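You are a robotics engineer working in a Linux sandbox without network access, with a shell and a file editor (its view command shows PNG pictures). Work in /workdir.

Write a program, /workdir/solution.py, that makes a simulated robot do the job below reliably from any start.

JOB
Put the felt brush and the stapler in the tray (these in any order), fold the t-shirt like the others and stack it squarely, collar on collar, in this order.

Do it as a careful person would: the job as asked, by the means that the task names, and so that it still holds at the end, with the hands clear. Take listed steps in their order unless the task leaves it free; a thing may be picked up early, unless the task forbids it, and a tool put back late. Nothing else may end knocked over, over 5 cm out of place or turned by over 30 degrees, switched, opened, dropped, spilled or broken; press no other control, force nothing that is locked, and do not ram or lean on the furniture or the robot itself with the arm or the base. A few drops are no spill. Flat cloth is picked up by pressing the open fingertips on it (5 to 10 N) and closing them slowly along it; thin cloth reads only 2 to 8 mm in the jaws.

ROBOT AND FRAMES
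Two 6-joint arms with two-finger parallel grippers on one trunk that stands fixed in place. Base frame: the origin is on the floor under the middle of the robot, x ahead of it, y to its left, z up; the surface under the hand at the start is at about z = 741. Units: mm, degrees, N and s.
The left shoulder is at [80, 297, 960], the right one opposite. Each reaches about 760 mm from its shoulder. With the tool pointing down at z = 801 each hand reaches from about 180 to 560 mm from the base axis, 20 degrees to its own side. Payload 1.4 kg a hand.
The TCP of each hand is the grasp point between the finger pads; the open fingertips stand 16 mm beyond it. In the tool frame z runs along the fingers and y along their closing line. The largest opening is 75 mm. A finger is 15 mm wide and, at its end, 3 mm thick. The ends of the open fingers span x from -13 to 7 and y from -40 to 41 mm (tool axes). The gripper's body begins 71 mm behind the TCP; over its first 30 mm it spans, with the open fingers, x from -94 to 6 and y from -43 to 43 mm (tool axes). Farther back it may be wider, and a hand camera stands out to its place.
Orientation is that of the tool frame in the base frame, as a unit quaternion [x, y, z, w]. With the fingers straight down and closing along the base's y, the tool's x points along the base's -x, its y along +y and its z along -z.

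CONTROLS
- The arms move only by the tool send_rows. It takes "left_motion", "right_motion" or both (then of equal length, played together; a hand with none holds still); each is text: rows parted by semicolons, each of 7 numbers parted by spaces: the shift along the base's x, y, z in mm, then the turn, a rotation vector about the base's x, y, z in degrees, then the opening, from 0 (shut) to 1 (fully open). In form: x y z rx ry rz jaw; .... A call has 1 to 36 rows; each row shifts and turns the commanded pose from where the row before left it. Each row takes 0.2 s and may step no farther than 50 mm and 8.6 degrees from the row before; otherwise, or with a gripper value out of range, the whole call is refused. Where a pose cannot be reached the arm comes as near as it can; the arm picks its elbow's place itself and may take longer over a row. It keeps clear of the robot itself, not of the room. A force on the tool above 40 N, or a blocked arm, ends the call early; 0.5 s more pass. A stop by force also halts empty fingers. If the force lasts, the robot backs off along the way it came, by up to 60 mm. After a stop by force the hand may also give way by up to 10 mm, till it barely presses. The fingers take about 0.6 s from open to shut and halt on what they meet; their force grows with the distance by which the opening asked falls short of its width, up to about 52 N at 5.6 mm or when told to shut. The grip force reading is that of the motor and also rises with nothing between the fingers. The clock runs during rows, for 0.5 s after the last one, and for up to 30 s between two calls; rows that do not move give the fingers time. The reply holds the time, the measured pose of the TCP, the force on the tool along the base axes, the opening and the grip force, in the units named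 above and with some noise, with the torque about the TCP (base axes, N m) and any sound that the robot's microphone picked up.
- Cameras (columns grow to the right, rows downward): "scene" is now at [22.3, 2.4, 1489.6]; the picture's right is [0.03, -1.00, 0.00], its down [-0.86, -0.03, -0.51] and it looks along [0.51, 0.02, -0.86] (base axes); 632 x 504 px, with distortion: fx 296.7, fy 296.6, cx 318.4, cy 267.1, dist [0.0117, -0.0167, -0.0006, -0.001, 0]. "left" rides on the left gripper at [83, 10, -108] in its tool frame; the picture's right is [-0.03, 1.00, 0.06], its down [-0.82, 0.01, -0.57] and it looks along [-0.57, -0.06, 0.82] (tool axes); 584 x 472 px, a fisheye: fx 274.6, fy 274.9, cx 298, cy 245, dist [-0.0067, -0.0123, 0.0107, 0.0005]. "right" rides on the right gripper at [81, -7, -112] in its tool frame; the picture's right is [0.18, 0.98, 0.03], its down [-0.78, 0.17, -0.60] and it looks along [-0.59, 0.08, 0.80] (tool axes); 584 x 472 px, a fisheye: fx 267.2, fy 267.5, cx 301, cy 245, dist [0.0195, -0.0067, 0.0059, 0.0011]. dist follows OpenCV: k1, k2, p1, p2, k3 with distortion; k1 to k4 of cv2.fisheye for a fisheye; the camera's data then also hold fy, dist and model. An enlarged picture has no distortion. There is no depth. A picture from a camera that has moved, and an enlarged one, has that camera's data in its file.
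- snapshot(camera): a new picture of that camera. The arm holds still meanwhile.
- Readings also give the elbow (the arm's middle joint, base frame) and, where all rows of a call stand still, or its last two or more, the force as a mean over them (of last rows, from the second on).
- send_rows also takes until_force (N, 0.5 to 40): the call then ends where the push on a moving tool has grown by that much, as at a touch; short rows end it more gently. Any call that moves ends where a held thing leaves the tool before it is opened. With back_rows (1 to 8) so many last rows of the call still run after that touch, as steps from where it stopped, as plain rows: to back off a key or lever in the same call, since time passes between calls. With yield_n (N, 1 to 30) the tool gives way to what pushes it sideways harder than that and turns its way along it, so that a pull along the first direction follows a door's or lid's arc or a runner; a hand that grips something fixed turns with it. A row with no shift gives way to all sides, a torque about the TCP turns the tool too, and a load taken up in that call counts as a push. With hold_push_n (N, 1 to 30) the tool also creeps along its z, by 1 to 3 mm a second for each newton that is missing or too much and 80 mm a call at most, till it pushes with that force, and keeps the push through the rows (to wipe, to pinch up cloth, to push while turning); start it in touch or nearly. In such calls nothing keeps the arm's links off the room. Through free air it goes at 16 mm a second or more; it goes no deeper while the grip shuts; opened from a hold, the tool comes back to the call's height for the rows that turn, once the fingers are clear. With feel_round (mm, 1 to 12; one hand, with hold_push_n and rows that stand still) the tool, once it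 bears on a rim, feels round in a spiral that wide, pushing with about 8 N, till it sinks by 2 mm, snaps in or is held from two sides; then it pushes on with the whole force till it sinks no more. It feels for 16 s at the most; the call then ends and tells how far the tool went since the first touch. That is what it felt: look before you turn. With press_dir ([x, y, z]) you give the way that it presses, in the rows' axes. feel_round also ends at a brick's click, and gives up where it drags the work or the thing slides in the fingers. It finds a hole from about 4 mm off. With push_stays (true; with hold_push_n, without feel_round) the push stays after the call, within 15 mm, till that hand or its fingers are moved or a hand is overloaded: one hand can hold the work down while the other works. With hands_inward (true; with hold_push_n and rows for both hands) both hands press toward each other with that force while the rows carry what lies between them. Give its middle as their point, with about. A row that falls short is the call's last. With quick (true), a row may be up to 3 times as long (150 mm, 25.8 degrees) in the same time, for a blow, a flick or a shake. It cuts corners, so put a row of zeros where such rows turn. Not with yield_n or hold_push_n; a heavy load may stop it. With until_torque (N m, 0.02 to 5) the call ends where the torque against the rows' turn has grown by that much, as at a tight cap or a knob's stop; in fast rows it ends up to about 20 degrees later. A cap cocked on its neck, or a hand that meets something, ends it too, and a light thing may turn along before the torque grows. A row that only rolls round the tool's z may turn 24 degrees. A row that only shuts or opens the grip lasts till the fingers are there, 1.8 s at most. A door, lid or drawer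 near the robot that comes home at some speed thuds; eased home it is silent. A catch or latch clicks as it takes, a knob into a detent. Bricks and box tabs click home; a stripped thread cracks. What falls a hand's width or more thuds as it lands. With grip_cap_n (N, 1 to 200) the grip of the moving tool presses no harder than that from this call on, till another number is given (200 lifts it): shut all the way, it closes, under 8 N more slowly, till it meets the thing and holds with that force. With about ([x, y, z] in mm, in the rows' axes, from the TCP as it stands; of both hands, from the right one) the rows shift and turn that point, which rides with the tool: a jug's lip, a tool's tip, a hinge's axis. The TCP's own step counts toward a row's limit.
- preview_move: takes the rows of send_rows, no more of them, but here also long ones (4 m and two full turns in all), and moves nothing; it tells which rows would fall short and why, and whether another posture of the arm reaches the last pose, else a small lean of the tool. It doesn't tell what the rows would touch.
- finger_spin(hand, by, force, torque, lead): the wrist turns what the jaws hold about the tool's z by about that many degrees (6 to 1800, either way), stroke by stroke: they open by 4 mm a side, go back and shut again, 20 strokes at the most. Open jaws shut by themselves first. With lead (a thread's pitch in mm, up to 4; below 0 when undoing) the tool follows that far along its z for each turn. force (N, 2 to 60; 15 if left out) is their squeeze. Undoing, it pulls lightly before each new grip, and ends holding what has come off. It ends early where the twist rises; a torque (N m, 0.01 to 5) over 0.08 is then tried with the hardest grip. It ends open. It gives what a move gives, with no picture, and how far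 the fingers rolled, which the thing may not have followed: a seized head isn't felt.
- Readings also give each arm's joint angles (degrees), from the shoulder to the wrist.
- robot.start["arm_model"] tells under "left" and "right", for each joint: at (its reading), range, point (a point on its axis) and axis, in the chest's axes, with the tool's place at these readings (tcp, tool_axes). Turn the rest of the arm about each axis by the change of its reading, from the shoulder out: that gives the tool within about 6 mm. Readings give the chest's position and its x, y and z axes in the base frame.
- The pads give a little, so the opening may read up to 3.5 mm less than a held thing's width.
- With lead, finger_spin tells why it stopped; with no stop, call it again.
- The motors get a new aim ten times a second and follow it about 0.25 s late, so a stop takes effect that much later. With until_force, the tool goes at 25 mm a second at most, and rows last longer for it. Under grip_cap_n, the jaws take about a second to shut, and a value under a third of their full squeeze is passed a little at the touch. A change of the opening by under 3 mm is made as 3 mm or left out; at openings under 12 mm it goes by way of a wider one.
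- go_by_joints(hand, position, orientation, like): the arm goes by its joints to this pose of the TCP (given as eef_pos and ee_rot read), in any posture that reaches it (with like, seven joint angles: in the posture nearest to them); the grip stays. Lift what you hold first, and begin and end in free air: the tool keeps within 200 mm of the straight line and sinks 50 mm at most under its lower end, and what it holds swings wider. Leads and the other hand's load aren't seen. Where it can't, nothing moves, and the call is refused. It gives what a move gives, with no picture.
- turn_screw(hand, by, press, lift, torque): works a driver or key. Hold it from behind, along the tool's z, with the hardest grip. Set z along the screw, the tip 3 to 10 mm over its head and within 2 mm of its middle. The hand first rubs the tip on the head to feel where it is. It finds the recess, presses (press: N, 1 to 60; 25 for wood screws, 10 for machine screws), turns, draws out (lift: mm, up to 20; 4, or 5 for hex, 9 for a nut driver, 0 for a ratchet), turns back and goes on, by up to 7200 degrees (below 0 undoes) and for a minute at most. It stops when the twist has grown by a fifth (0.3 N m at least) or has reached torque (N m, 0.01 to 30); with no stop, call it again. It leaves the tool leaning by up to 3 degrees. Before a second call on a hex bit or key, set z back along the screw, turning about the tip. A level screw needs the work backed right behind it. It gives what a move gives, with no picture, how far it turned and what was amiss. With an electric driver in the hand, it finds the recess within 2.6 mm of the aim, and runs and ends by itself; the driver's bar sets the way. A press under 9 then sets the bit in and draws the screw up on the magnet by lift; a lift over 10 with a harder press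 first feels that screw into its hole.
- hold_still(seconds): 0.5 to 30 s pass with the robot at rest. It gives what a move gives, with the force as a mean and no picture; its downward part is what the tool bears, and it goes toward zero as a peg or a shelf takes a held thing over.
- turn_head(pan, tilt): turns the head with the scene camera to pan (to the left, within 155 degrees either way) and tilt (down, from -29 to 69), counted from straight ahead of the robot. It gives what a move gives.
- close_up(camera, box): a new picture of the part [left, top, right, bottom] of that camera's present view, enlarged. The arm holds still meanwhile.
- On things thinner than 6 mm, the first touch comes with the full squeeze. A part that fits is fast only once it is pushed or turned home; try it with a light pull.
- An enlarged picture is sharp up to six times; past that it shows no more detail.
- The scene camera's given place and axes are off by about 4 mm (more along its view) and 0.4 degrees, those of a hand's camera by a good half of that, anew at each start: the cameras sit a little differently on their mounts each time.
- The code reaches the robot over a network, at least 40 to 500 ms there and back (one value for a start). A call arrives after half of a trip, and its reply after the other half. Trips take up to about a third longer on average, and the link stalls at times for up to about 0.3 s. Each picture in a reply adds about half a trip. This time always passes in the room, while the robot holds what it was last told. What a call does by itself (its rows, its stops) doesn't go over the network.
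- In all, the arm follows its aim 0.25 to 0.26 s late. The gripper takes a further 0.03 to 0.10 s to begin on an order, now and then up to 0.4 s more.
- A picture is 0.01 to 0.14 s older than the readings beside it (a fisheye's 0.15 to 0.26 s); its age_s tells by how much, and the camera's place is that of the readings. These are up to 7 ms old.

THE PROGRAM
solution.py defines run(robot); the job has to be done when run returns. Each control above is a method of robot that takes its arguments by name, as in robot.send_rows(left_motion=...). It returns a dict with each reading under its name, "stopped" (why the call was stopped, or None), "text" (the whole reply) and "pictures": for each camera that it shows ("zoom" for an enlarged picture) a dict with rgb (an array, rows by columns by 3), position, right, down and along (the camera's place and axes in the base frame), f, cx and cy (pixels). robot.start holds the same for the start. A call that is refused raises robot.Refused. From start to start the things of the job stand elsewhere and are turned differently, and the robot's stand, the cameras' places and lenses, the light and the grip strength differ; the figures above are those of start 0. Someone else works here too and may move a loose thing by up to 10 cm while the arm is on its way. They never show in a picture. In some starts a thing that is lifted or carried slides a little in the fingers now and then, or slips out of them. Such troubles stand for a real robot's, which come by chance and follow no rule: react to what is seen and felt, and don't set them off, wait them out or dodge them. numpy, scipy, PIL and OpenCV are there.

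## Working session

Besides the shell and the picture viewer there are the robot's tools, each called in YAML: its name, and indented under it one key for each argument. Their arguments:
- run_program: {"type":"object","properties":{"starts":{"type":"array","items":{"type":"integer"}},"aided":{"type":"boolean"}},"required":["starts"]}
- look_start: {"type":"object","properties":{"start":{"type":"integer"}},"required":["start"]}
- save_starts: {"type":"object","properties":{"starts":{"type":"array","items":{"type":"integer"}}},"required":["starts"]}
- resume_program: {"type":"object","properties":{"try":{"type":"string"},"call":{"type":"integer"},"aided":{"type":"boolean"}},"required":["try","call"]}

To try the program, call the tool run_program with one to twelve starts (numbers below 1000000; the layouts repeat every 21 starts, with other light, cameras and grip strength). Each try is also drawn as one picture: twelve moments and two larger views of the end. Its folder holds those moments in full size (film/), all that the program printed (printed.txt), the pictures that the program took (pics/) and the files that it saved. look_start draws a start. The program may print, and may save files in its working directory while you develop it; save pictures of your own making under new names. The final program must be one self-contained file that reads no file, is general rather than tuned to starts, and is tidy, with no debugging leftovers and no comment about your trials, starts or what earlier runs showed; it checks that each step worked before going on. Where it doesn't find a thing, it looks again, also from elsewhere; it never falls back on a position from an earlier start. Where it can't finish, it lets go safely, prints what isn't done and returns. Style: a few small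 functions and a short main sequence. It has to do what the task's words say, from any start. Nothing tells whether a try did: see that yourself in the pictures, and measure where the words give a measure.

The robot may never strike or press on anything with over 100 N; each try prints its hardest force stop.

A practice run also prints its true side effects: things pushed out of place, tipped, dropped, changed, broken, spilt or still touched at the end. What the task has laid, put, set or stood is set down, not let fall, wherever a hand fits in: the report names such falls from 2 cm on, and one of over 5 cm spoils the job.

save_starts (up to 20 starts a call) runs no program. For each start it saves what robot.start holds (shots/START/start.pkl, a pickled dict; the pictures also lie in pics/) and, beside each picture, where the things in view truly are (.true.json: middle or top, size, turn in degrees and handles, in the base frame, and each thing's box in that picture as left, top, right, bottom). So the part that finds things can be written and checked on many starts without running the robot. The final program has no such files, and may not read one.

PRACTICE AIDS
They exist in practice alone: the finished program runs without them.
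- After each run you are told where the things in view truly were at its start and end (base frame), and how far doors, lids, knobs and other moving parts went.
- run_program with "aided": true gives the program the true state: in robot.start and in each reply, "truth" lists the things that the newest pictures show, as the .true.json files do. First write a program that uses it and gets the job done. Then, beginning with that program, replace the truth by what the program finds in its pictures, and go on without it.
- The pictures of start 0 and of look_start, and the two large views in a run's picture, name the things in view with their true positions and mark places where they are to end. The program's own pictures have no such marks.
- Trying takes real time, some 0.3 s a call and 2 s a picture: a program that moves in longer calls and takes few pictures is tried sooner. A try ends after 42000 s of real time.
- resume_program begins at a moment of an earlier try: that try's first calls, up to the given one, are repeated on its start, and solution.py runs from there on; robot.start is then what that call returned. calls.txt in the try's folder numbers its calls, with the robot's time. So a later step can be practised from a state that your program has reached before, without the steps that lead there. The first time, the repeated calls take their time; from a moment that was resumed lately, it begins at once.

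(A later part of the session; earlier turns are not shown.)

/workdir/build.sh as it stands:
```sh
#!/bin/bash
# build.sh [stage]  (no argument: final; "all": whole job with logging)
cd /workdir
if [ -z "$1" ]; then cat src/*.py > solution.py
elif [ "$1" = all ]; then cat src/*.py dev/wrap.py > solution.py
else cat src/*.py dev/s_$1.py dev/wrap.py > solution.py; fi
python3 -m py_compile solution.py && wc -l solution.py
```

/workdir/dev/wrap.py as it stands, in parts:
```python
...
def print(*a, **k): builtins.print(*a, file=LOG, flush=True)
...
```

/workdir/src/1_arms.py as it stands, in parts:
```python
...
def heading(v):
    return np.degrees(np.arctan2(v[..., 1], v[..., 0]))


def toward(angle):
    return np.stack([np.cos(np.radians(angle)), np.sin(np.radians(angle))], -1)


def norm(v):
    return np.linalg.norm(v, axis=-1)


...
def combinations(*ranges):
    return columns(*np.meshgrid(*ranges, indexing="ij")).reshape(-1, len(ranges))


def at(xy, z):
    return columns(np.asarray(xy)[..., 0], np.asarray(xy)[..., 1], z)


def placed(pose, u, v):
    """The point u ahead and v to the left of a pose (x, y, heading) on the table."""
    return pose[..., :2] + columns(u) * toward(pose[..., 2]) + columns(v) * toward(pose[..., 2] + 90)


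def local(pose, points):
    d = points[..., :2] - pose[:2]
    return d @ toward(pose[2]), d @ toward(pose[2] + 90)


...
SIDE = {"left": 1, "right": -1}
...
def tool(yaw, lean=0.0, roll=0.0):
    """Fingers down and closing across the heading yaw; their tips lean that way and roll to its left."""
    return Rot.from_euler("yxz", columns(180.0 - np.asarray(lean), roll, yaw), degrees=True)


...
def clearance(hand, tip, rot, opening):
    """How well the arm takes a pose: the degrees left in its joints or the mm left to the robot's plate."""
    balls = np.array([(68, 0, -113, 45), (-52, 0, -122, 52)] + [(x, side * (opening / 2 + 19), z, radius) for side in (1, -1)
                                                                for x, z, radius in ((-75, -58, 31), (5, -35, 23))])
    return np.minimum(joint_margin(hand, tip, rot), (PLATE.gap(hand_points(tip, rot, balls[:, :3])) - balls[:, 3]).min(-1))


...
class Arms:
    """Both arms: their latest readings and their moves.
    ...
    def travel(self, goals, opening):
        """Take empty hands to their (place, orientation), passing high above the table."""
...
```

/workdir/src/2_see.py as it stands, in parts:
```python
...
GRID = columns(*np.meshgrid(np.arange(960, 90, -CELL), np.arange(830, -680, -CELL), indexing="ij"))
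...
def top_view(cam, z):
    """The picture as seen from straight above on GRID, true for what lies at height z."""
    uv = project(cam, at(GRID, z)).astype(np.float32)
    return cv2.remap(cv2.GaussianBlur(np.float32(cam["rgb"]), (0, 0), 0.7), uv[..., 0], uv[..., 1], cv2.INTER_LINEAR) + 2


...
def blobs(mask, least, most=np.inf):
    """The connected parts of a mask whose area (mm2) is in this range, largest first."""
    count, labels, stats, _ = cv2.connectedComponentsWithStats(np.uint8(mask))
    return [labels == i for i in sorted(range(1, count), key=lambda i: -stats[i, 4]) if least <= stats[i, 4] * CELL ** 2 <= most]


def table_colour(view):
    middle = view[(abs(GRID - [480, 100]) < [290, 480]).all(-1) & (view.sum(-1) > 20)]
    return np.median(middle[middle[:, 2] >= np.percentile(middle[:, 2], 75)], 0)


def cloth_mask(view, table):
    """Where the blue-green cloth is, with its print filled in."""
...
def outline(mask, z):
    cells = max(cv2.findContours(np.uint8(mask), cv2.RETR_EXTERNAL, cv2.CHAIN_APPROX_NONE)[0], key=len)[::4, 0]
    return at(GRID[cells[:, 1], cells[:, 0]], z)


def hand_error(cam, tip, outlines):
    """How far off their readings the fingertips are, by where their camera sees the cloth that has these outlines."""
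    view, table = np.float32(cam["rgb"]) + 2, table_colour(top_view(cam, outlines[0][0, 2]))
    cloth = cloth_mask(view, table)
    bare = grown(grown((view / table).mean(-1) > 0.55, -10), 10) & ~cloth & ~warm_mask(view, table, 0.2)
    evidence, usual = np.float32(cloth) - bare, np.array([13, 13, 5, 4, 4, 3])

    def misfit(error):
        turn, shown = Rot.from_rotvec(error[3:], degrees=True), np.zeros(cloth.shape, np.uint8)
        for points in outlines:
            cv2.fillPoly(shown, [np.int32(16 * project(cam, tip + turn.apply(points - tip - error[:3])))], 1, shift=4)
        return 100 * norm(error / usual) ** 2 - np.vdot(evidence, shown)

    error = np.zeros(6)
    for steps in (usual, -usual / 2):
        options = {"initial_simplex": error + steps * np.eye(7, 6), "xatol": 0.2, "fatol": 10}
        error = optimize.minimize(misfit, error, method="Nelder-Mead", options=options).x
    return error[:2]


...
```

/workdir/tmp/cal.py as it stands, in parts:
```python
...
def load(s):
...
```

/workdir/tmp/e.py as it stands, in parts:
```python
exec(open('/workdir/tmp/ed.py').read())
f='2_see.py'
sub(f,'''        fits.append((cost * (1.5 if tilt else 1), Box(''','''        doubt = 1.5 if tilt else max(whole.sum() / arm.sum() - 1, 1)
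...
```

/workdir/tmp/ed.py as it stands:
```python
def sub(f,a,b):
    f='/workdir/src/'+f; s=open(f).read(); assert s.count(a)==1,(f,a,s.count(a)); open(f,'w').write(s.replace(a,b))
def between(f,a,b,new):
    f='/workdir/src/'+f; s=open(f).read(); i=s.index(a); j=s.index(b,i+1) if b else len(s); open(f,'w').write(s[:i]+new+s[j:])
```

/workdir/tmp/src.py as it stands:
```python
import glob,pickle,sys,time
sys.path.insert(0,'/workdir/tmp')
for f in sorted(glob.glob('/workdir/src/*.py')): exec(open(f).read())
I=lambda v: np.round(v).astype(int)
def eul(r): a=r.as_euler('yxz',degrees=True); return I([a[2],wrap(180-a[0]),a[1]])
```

View /workdir/tmp/a.png

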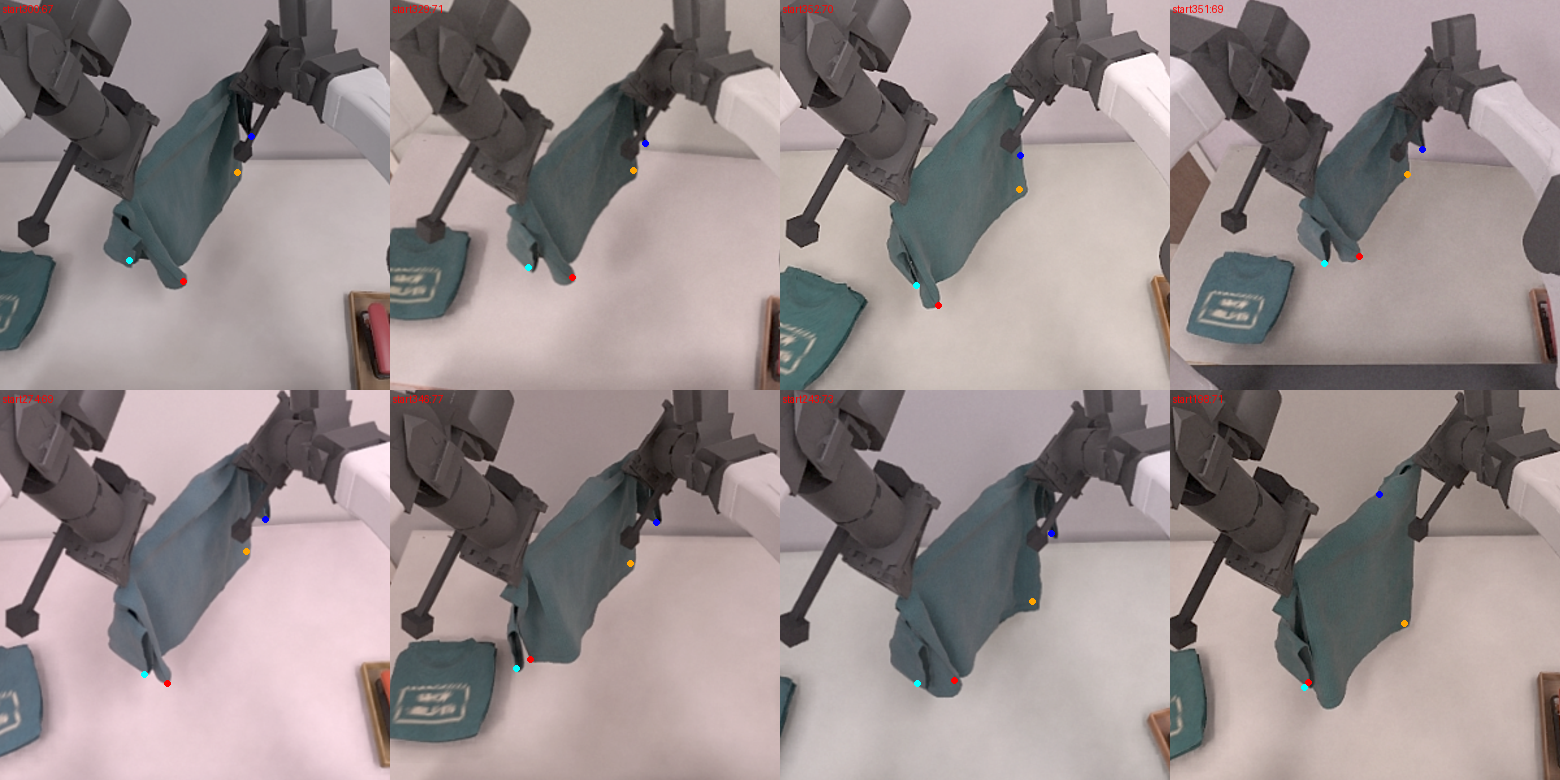

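View /workdir/tmp/b.png

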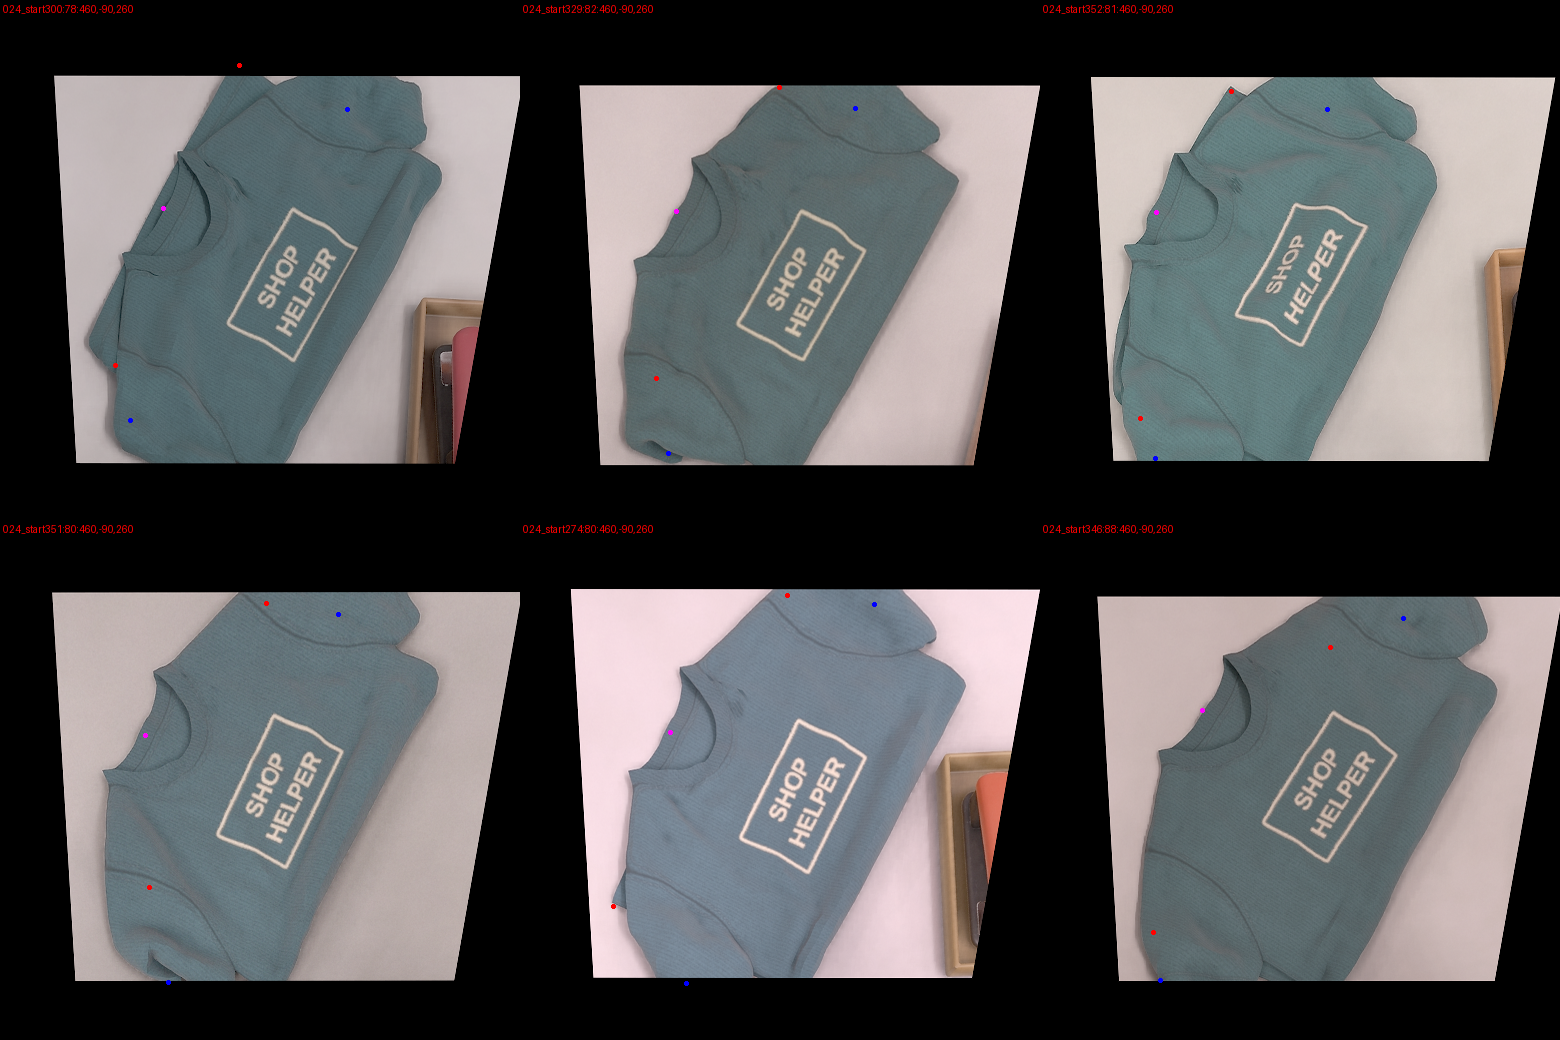

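```bash
cd /workdir && cat > tmp/hang2.py <<'EOF'
"""corner positions (along from right hand, distance from pinch line, out of plane) on table | hanging | held on pile"""
import sys,pickle,glob
exec(open('/workdir/tmp/src.py').read())
num=lambda s:list(map(float,re.findall(r'-?\d+\.?\d*',s)))
print('run  leans | hemL hemR slvR slvL neck: (u, down) table -> hang')
for d in sorted(glob.glob('/workdir/runs/%s_start*'%sys.argv[1])):
    L=open(d+'/log.txt').read().split('\n')
    try: i=next(k for k,l in enumerate(L) if l.startswith('> fold_onto'))
    except StopIteration: continue
    L=L[i:]; N=[int(L[i+1].split()[0][1:]) for i,l in enumerate(L) if l=='HANG']; E=[np.array(num(l)[:2]) for l in L if l.startswith('= hand_error')]
    ld=lambda n:pickle.load(open(d+'/cam%03d.pkl'%n,'rb'))
    def pts(c):
        t=[t for t in c['truth'] if t['name']=='t-shirt'][0]; return np.array(t['own_corners']+[t[[k for k in t if 'top' in k and 'edge' in k or 'neck' in k or 'middle' in k][0]]])
    def tip(c,h): return c['state'][h+'_eef_pos']+Rot.from_quat(c['state'][h+'_ee_rot']).apply([0,0,16])
    n0=[int(l.split()[0][1:]) for l in L if 'snaps left' in l][1]; P0=pts(ld(n0)); a=num(next(l for l in L if l.startswith('> pinch'))); F=np.array([a[1],a[2],a[3]])
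    u0,v0=local(F,P0); c=ld(N[0]); r,l=tip(c,'right')+at(E[1],0),tip(c,'left')+at(E[0],0); P=pts(c); u,w=local(at(r,heading(l-r)),P)
    ln=[np.degrees(np.arctan2(z[:2]@toward(heading(l-r)),-z[2])) for z in (Rot.from_quat(c['state'][h+'_ee_rot']).apply([0,0,1]) for h in ('right','left'))]
    print(d[-3:],'%2d %2d d%d/%d|'%(*ln,norm(l-r),norm(np.array(a[6:8])-F[:2])),*['%3d,%4d>%3d,%3d,%3d |'%x for x in zip(u0,-v0,u,r[2]-P[:,2],w)])
EOF
python3 tmp/hang2.py 024
```

```text
run  leans | hemL hemR slvR slvL neck: (u, down) table -> hang
189 72 17 d168/169| 158, -34>173, 45,-20 | 174, 237>183,267, 16 | 102, 280>106,361,-28 |  96, -87>114,137, 30 | 217, 103>208, 91,-25 |
198 75 14 d169/168| 167, -96>178, 72, 26 | 212, 152>241,125, 66 |  68, 218>149,322,-47 | 106,-128>144,117, 40 | 207, 109>212, 49,  6 |
218 71 13 d159/161| 163, -89>210, 61, 20 | 144, 222>240,204,  4 |  69, 297>185,339, -5 | 104, -31>148,136, 43 | 208, 101>218, 51, 12 |
227 75 21 d172/174| 121, -61>117,143, -6 | 172, 267>139,162, 56 | 108, 283>246,242,  1 | 105, -91>123,120, 32 | 218, 101>200,-19,  0 |
243 75 12 d171/170| 155,-117>188,114,  0 | 171, 173>215,173, 56 |  82, 283>206,346,-22 | 101,-153>140,148, 44 | 212, 103>223, 59,  4 |
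274 62  4 d170/171| 191, -76>198, 42, 12 | 177, 283>194,261, 27 |  95, 315>149,345,-21 |  91,-111>125,129, 30 | 219, 105>224, 67,  0 |
300 65 10 d156/157| 169, -51>193, 25, 20 | 206, 274>228,259,  1 |  89, 287>129,354,-18 | 128, -94>112,129, 24 | 201, 106>205, 78, -8 |
329 66  5 d167/167| 143, -48>181, 60,  2 | 177, 269>181,262, -5 |  99, 290> 84,340,-26 |  95,-110>111,135, 34 | 207, 108>202, 79,-12 |
346 65 12 d191/190| 156,-112>177, 40,  3 | 163, 227>241,153, 44 | 117, 293>240,283,-15 | 123,-149>187, 73, 16 | 237, 103>234,  8, 32 |
351 72 14 d166/166| 141, -35>148, 12,-12 | 161, 277>197,267, 13 |  91, 299>140,347,-30 |  82,-112>138,132,  6 | 213, 101>215, 68, -1 |
352 71 14 d166/170| 143,-100>188, 99,  9 | 215, 232>221,217,  6 | 123, 268>128,339,-28 | 111,-128>127,147, 39 | 224,  87>216, 67, -7 |
355 76 19 d174/177| 147, -81>175, 83,  1 | 204, 250>213,242, 10 | 106, 292>159,331,-49 |  90,-109>105,141, 41 | 222, 100>216, 57,  8 |
```

```bash
cd /workdir && cat > tmp/lean.py <<'EOF'
exec(open('/workdir/tmp/src.py').read())
LR=combinations(np.arange(-40,81,2),np.arange(-40,41,4))
def rng(h,p,th,m=8):
    ok=clearance(h,p,tool(th,*LR.T),10)>m
    return (LR[ok,0].min(),LR[ok,0].max()) if ok.any() else (99,99)
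for pile in [(425,335,65),(430,250,62),(400,260,62),(370,270,62),(400,250,75),(370,260,75),(400,250,90),(370,260,90),(400,270,45),(400,270,30)]:
    P=np.array(pile,float)
    print(pile,*[h[0]+' '+' '.join('%3d..%2d'%rng(h,at(placed(P,u,v),783+z),P[2]) for v,z in ((76,372),(60,335),(-40,265),(-138,191),(0,110),(94,30),(124,48))) for h,u in (('right',-100),('left',65))])
P=np.array([440,-110,62.])
for z in (0,200,300,340,370,400): print(z,*[h[0]+' '+' '.join('%3d..%2d'%rng(h,at(placed(P,u,v),741+z),P[2]) for v in (104,30)) for h,u in (('right',-65),('left',103))])
EOF
python3 tmp/lean.py; for r in runs/024_*; do grep -h "^> fold_onto" $r/log.txt | tr -d '\n'; echo " pushes $(sed -n '/^> fetch_pile/,/^< fetch_pile/p' $r/log.txt | grep -c '^> push') $(sed -n '/^> return_pile/,$p' $r/log.txt | grep -c '^> push')"; done
```

```text
(425, 335, 65) r  66..80  60..80  50..80  44..80  38..80  36..80  34..80 l  12..80   2..80 -14..80 -18..80 -32..80 -38..80 -36..80
(430, 250, 62) r  54..80  48..80  36..80  28..80  24..80  20..80  20..80 l   6..80  -4..80 -22..80 -24..80 -40..80 -40..80 -40..80
(400, 260, 62) r  52..80  46..80  36..80  26..80  24..80  18..80  18..44 l   8..80  -2..80 -24..80 -32..80 -40..80 -40..80 -40..80
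(370, 270, 62) r  50..80  44..80  36..80  26..80  24..80  16..42  16..28 l  12..80   2..80 -22..80 -34..80 -40..80 -40..80 -40..80
(400, 250, 75) r  44..80  38..80  28..80  26..80  12..80  10..80  12..80 l   0..60 -14..60 -36..66 -40..70 -40..68 -40..72 -40..72
(370, 260, 75) r  46..80  40..80  28..80  24..80  14..80  12..80  14..52 l   6..56  -8..60 -36..66 -40..70 -40..68 -40..72 -40..70
(400, 250, 90) r  36..80  30..80  26..80  30..80   4..80  -4..80  -2..80 l -10..26 -28..34 -40..44 -40..48 -40..46 -40..50 -40..48
(370, 260, 90) r  36..80  30..80  24..80  28..80   4..80   0..80   0..80 l   0..24 -18..34 -40..44 -40..50 -40..48 -40..52 -40..50
(400, 270, 45) r  52..80  44..80  32..80  28..80  18..80  16..34  18..22 l  18..80  10..80 -10..80 -18..80 -28..80 -32..76 -30..76
(400, 270, 30) r  58..80  46..80  24..80  12..80  10..80  14..20  99..99 l  24..80  18..80   0..80 -12..80 -18..80 -22..70 -18..72
0 r -38..70 -36..78 l -40..32 -40..32
200 r -14..80 -20..80 l -40..26 -40..30
300 r   2..80  -6..80 l -40..24 -40..30
340 r   8..80   2..80 l -40..24 -40..30
370 r  14..80   6..80 l -40..24 -40..30
400 r  20..80  12..80 l -40..24 -40..18
> fold_onto_pile (([448 -68.3 62.9], <435x755>, [-88.0 158]), [413 325 64.0]) pushes 3 3
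> fold_onto_pile (([448 -78.8 55.5], <435x755>, [-87.1 176]), [443 339 63.4]) pushes 3 3
> fold_onto_pile (([443 -74.7 65.4], <435x755>, [-79.6 156]), [407 319 67.3]) pushes 3 2
> fold_onto_pile (([460 -97.1 59.8], <435x755>, [-92.7 147]), [445 312 54.5]) pushes 3 9
> fold_onto_pile (([450 -98.2 59.9], <435x755>, [-89.4 159]), [422 338 72.6]) pushes 2 3
> fold_onto_pile (([440 -114 63.4], <435x755>, [-89.9 157]), [441 267 68.1]) pushes 2 3
> fold_onto_pile (([438 -121 61.1], <435x755>, [-75.6 159]), [428 277 63.2]) pushes 2 2
> fold_onto_pile (([443 -110 60.6], <435x755>, [-86.3 152]), [439 309 74.0]) pushes 3 3
> fold_onto_pile (([455 -118 57.3], <435x755>, [-109 153]), [433 282 62.5]) pushes 2 2
> fold_onto_pile (([448 -110 64.4], <435x755>, [-84.4 158]), [428 334 65.4]) pushes 2 3
> fold_onto_pile (([451 -93.8 61.6], <435x755>, [-89.4 156]), [403 332 69.3]) pushes 3 3
> fold_onto_pile (([456 -109 55.6], <435x755>, [-96.0 156]), [457 315 57.5]) pushes 4 3
```

```bash
cd /workdir && for s in 243 352 346 274; do echo $s; sed -n '/^> fold_in_half/,/^< pinch/p' runs/024_start$s/log.txt | grep "send_\|^> pinch" | sed 's/ r[0-9]* send_//' | cut -c1-150 | head -12; done
```

```text
243
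  #59 t130.0 | l n32 [412 271 775] R(-87,0,0) F[0 0 2] w48.3 | r n32 [424 -25.9 777] R(-63,0,0) F[0 0 1] w48.1 
> pinch (742.2, {l:([408 269], R(-87,0,0)), r:([424 -26.2], R(-63,0,0))}, (48, 60, 72, 72), {l:1.3, r:1.3})
  #62 t132.4 | l n3 [410 264 747] R(-87,0,0) F[-2  1  5] w48.3 | r n3 [421 -13.3 753] R(-63,-1,0) F[-5 -4  5] w47.9 
  #63 t133.8 | l n3 [410 264 747] R(-87,-0,0) F[-2  0  7] w48.3 | r n3 [421 -13.3 753] R(-63,-0,0) F[ 0 -1  7] w47.9 
  #64 t139.6 | l n1 [416 264 746] R(-87,-0,1) F[-2  0 10] w3.4 | r n1 [428 -7.3 750] R(-63,-1,2) F[-1 -1  9] w0.0 
  #65 t140.7 | l n2 [407 265 766] R(-87,-0,-0) F[-1  0 -1] w3.4 | r n2 [414 -16.6 757] R(-63,-0,-2) F[ 0 -1  0] w0.0 
  #66 t141.9 | r n1 [417 -15.7 760] R(-63,0,-1) F[ 1  1 -1] w47.9 
  #67 t143.3 | r n3 [425 -11.0 754] R(-63,-0,1) F[-2 -2  5] w59.8 
  #68 t144.7 | r n3 [424 -10.3 754] R(-63,-0,1) F[ 0 -1  6] w59.7 
  #69 t147.2 | r n1 [432 -3.6 752] R(-63,-1,3) F[-2 -2  8] w2.0 
  #70 t148.4 | r n2 [419 -11.7 763] R(-63,-1,-0) F[ 1  0 -1] w2.0 
352
  #61 t138.4 | l n30 [444 183 771] R(-88,0,0) F[ 0 -1  1] w47.9 | r n30 [459 -112 772] R(-74,-0,1) F[0 1 2] w47.9 
> pinch (736.4, {l:([444 183], R(-88,0,0)), r:([455 -113], R(-75,0,0))}, (48, 60, 72, 72), {l:1.3, r:1.3})
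  #64 t141.4 | l n3 [439 177 739] R(-88,-0,-0) F[-2  0  3] w47.9 | r n3 [450 -103 744] R(-74,-0,0) F[-6 -3  6] w47.9 
  #65 t142.9 | l n3 [439 177 738] R(-88,-0,0) F[-4  2  5] w47.9 | r n3 [450 -103 744] R(-74,-0,0) F[-3 -1  6] w47.9 
  #66 t145.7 | l n1 [446 177 737] R(-88,-1,1) F[0 0 9] w3.3 | r n1 [457 -99.7 743] R(-74,-1,2) F[3 0 8] w2.0 
  #67 t147.0 | l n2 [438 178 757] R(-88,-1,0) F[ 4 -1 -2] w3.0 | r n2 [445 -105 756] R(-75,-0,-1) F[ 0 -1 -2] w2.0 
346
  #61 t115.8 | l n29 [472 141 773] R(-91,-0,0) F[1 0 1] w47.7 | r n29 [462 -156 778] R(-80,-1,1) F[1 0 1] w48.0 
> pinch (740.9, {l:([471 139], R(-91,0,0)), r:([463 -157], R(-80,0,0))}, (48, 60, 72, 72), {l:1.3, r:1.3})
  #64 t117.5 | l n3 [468 151 743] R(-92,-0,0) F[ 5 -3 -2] w47.7 | r n3 [458 -155 742] R(-81,-0,-0) F[0 0 4] w48.0 
  #65 t118.8 | l n3 [468 151 741] R(-92,-0,0) F[-1  0  4] w47.7 | r n3 [458 -155 742] R(-81,-0,-0) F[-1 -1  5] w48.0 
  #66 t120.0 | l n3 [468 152 740] R(-92,-0,0) F[-4  1  8] w47.7 | r n3 [458 -155 742] R(-81,-0,-0) F[-1 -1  6] w48.0 
  #67 t122.2 | l n1 [474 151 738] R(-91,-0,2) F[-2  1  9] w0.0 | r n1 [462 -151 741] R(-80,-1,1) F[-2  0  8] w3.7 
  #68 t123.2 | l n2 [464 155 754] R(-91,-1,-1) F[ 0 -1 -1] w0.0 | r n2 [455 -154 760] R(-80,-1,-1) F[ 1  0 -2] w3.7 
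  #69 t124.2 | l n1 [464 154 756] R(-91,-0,-0) F[2 0 0] w47.7 
  #70 t125.4 | l n3 [471 151 743] R(-91,0,0) F[-3  1  1] w59.8 
  #71 t126.6 | l n3 [471 151 741] R(-91,0,0) F[0 0 4] w59.8 
  #72 t127.8 | l n3 [471 151 741] R(-91,0,0) F[-2  1  6] w59.8 
  #73 t130.2 | l n1 [474 151 739] R(-91,-0,1) F[ 3 -2  6] w3.7 
274
  #60 t114.4 | l n30 [453 214 782] R(-85,0,0) F[-1  1  3] w48.1 | r n30 [481 -80.1 777] R(-72,-0,0) F[ 0 -1  2] w48.3 
> pinch (743.6, {l:([454 215], R(-85,0,0)), r:([479 -79.5], R(-72,0,0))}, (48, 60, 72, 72), {l:1.3, r:1.3})
  #63 t115.9 | l n3 [451 218 745] R(-85,-0,-0) F[ 0 -1  6] w48.1 | r n3 [471 -77.0 747] R(-72,0,1) F[-1 -1  3] w48.3 
  #64 t117.1 | l n3 [451 218 745] R(-85,0,0) F[-1  0  5] w48.1 | r n3 [471 -76.8 747] R(-72,0,1) F[-1  0  5] w48.3 
  #65 t122.6 | l n1 [451 219 744] R(-85,-1,0) F[-2 -1 10] w3.4 | r n1 [474 -71.6 746] R(-72,-1,1) F[-1 -1 10] w3.6 
  #66 t123.7 | l n2 [448 219 761] R(-86,-0,-0) F[ 5 -2 -2] w3.4 | r n2 [467 -74.8 757] R(-72,-1,-0) F[ 3  0 -1] w3.6 
```

```bash
cd /workdir && python3 - <<'EOF'
exec(open('/workdir/tmp/ed.py').read())
sub('2_see.py','''        turn, shown = Rot.from_rotvec(error[3:], degrees=True), np''','''        turn, shown = Rot.from_rotvec(-error[3:], degrees=True), np''')
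sub('2_see.py','    return error[:2]\n','    return error\n')
EOF
cat > tmp/t_roll.py <<'EOF'
import sys,pickle,glob
exec(open('/workdir/tmp/src.py').read())
num=lambda s:list(map(float,re.findall(r'-?\d+\.?\d*',s)))
print('per pinch: seen roll, seen lean, shift along closing, width')
for d in sorted(glob.glob('/workdir/runs/%s_start*'%sys.argv[1])):
    L=open(d+'/log.txt').read().split('\n'); ld=lambda l:pickle.load(open(d+'/cam%03d.pkl'%int(l.split()[0][1:]),'rb'))
    P=[i for i,l in enumerate(L) if l.startswith('> pinch')]; z=num(L[P[0]])[0]; o=[]
    for k,i in enumerate(P[:2]):
        if k==0: c=ld([l for l in L[:i] if 'snaps scene' in l][-1]); v=top_view(c,z+4); O=[outline(cloth_mask(v,table_colour(v)),z+4)]
        else:
            j=next(k for k,l in enumerate(L) if l.startswith('< fold_in_half')); c=ld([l for l in L[j:] if 'snaps scene' in l][0]); v=top_view(c,z+8); m=blobs(cloth_mask(v,table_colour(v))&(GRID[...,1]<200),0)[0]; O=[outline(m,z+4),outline(m,z+12)]
        for h in SIDE:
            c=ld([l for l in L[:i] if 'snaps '+h in l][-1]); R=Rot.from_quat(c['state'][h+'_ee_rot']); tip=c['state'][h+'_eef_pos']+R.apply([0,0,16])
            e=hand_error(c,tip,O); y=R.apply([0,1,0]); yaw=heading(y)-90
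            rows=[num(re.search(r'\| %s n[^|]*'%h[0],l).group(0)) for l in L[i+1:i+12] if '| %s n'%h[0] in l]; n=next(n for n,r in enumerate(rows) if r[0]==1)
            o.append('%s %5.1f %5.1f s%5.1f w%.1f |'%(h[0],e[3:5]@toward(yaw)+rows[n-1][6],-e[3:5]@y[:2],(np.array(rows[n][1:4])-rows[n-1][1:4])@y,rows[n][10]))
    print(d[-3:],*o)
EOF
python3 tmp/t_roll.py 024
```

```text
per pinch: seen roll, seen lean, shift along closing, width
189 l  -1.3  -4.1 s 10.0 w3.2 | r  -3.7  -0.3 s  8.9 w2.0 | l   3.3   2.7 s -3.7 w7.0 | r   3.1  -3.3 s -2.1 w4.8 |
198 l   3.0   0.2 s  2.1 w3.4 | r  -2.3  -0.5 s 15.0 w2.4 | l  -2.0   2.9 s -3.7 w4.8 | r  -0.6  -3.2 s  0.2 w5.3 |
218 l   3.0   0.4 s  1.9 w3.0 | r  -4.0   2.2 s 11.3 w1.9 | l  -3.3  -1.2 s -5.0 w5.2 | r   0.5  -4.9 s -3.5 w6.3 |
227 l  -1.1   2.5 s  3.1 w3.8 | r  -2.6   3.6 s  6.3 w3.1 | l  -1.8  -0.3 s -5.8 w3.8 | r  -5.2  -3.2 s -1.9 w4.6 |
243 l   0.4   1.1 s  6.0 w3.4 | r  -7.6  -1.2 s  8.9 w0.0 | l   0.5  -0.5 s-10.4 w6.6 | r   3.5  -5.6 s -3.7 w6.3 |
274 l   1.9  -1.1 s  0.1 w3.4 | r   0.7   0.6 s  4.5 w3.6 | l  -0.2   2.0 s -5.6 w6.5 | r  -0.1  -0.5 s -3.1 w6.1 |
300 l   1.1  -1.2 s  4.0 w3.6 | r  -0.6  -1.5 s  2.6 w3.5 | l   0.5   0.7 s -6.9 w6.2 | r  -2.9   2.1 s -2.3 w4.6 |
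329 l  -1.0  -1.1 s  8.1 w3.0 | r   0.2  -0.9 s  4.0 w3.4 | l   1.3   2.4 s -7.7 w6.3 | r   0.6   1.9 s -3.6 w6.6 |
346 l   3.9   0.0 s  6.0 w0.0 | r   0.8   0.8 s  4.6 w3.7 | l  -1.3   3.0 s -4.3 w4.0 | r  -2.7   1.0 s -2.4 w5.3 |
351 l   0.7   1.6 s  8.1 w3.3 | r  -1.2   0.6 s  6.5 w3.9 | l  -2.4   2.8 s-10.6 w7.2 | r  -0.2  -3.4 s -5.6 w5.1 |
352 l  -0.4  -2.0 s  7.0 w3.3 | r  -3.6   1.0 s  7.6 w2.0 | l   2.3   3.1 s -7.5 w5.3 | r   2.6  -6.6 s  0.9 w4.0 |
355 l  -0.7  -3.1 s  9.0 w2.7 | r  -1.7   2.3 s  7.5 w3.6 | l   2.4   1.6 s-10.3 w4.6 | r  -1.8  -2.6 s -1.6 w4.0 |
```

```bash
cd /workdir && cat > dev/s_near.py <<'EOF'


def stage(robot):
    arms = Arms(robot)
    for name, P, v, z, roll, opening in (('pinch', np.array([440, -80, 62.]), 104, 790, 0, 60), ('pile', np.array([400, 250, 72.]), 94, 830, 20, 10), ('turn', np.array([400, 250, 72.]), -138, 975, 0, 10)):
        for lr, ll in ((27, -12), (30, -8), (31, -4), (36, -8)):
            arms.travel({'right': (at(placed(P, -100, v), z), tool(P[2], lr, -roll)), 'left': (at(placed(P, 110, v), z), tool(P[2], ll, -roll))}, opening)
            d = norm(arms.tip('left') - arms.tip('right'))
            r = robot.r.preview_move(left_motion=';'.join(['%.2f %.2f 0 0 0 0 %.2f' % (*(-5 * toward(P[2])), opening / 75)] * 24))
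            builtins.print(name, lr, ll, '%.0f' % d, r['text'][:150].replace('\n', ' '))
EOF
./build.sh near
```

```text
1056 solution.py
```

run_program:
  starts: [274]
  aided: true

```text
start 274: the program ran to its end; ended at 77 s after 27 calls; force stops 0; side effects: none; picture: runs/025_start274/film.png
truly, at the start (base frame, mm): felt brush middle [534.0, -300.0, 761.0], turned -70.0 degrees; tray top [372.0, -333.0, 749.0], turned 93.0 degrees; stapler middle [725.0, 380.0, 761.0], turned -60.0 degrees; t-shirt middle [488.0, 68.0, 747.0], its own corners (two of the hem, then the upper outer ends) [[213.0, 228.0, 746.0], [245.0, -136.0, 747.0], [638.0, -194.0, 747.0], [590.0, 353.0, 747.0]], the middle of its top edge [711.0, 88.0, 746.0], 100% lying open; folded t-shirt middle [382.0, 477.0, 775.0], turned -68.0 degrees; folded t-shirt middle [391.0, 490.0, 755.0], turned -70.0 degrees; tray middle [372.0, -333.0, 758.0], turned -87.0 degrees
truly, at the end (base frame, mm): felt brush middle [534.0, -300.0, 761.0], turned -70.0 degrees; stapler middle [725.0, 380.0, 761.0], turned -60.0 degrees; t-shirt middle [488.0, 68.0, 747.0], its own corners (two of the hem, then the upper outer ends) [[213.0, 228.0, 746.0], [245.0, -136.0, 747.0], [638.0, -194.0, 747.0], [590.0, 353.0, 747.0]], the middle of its top edge [711.0, 88.0, 746.0], 100% lying open; stapler arm middle [725.0, 378.0, 788.0], turned to -0.0 degrees (shut 0.0, open 9.0); folded t-shirt middle [382.0, 477.0, 775.0], turned -68.0 degrees; folded t-shirt middle [391.0, 490.0, 755.0], turned -70.0 degrees
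truly, parts that move: stapler arm turns from 0 (shut) to 9 (open) degrees: -0 at the start, -0 to -0 on the way, -0 at the end
pinch 27 -12 211 every row is in reach
pinch 30 -8 210 every row is in reach
pinch 31 -4 206 every row is in reach
pinch 36 -8 215 every row is in reach
pile 27 -12 212 every row is in reach
pile 30 -8 207 every row is in reach
pile 31 -4 208 every row is in reach
pile 36 -8 211 every row is in reach
turn 27 -12 208 every row is in reach
turn 30 -8 212 every row is in reach
turn 31 -4 211 every row is in reach
turn 36 -8 209 every row is in reach
```

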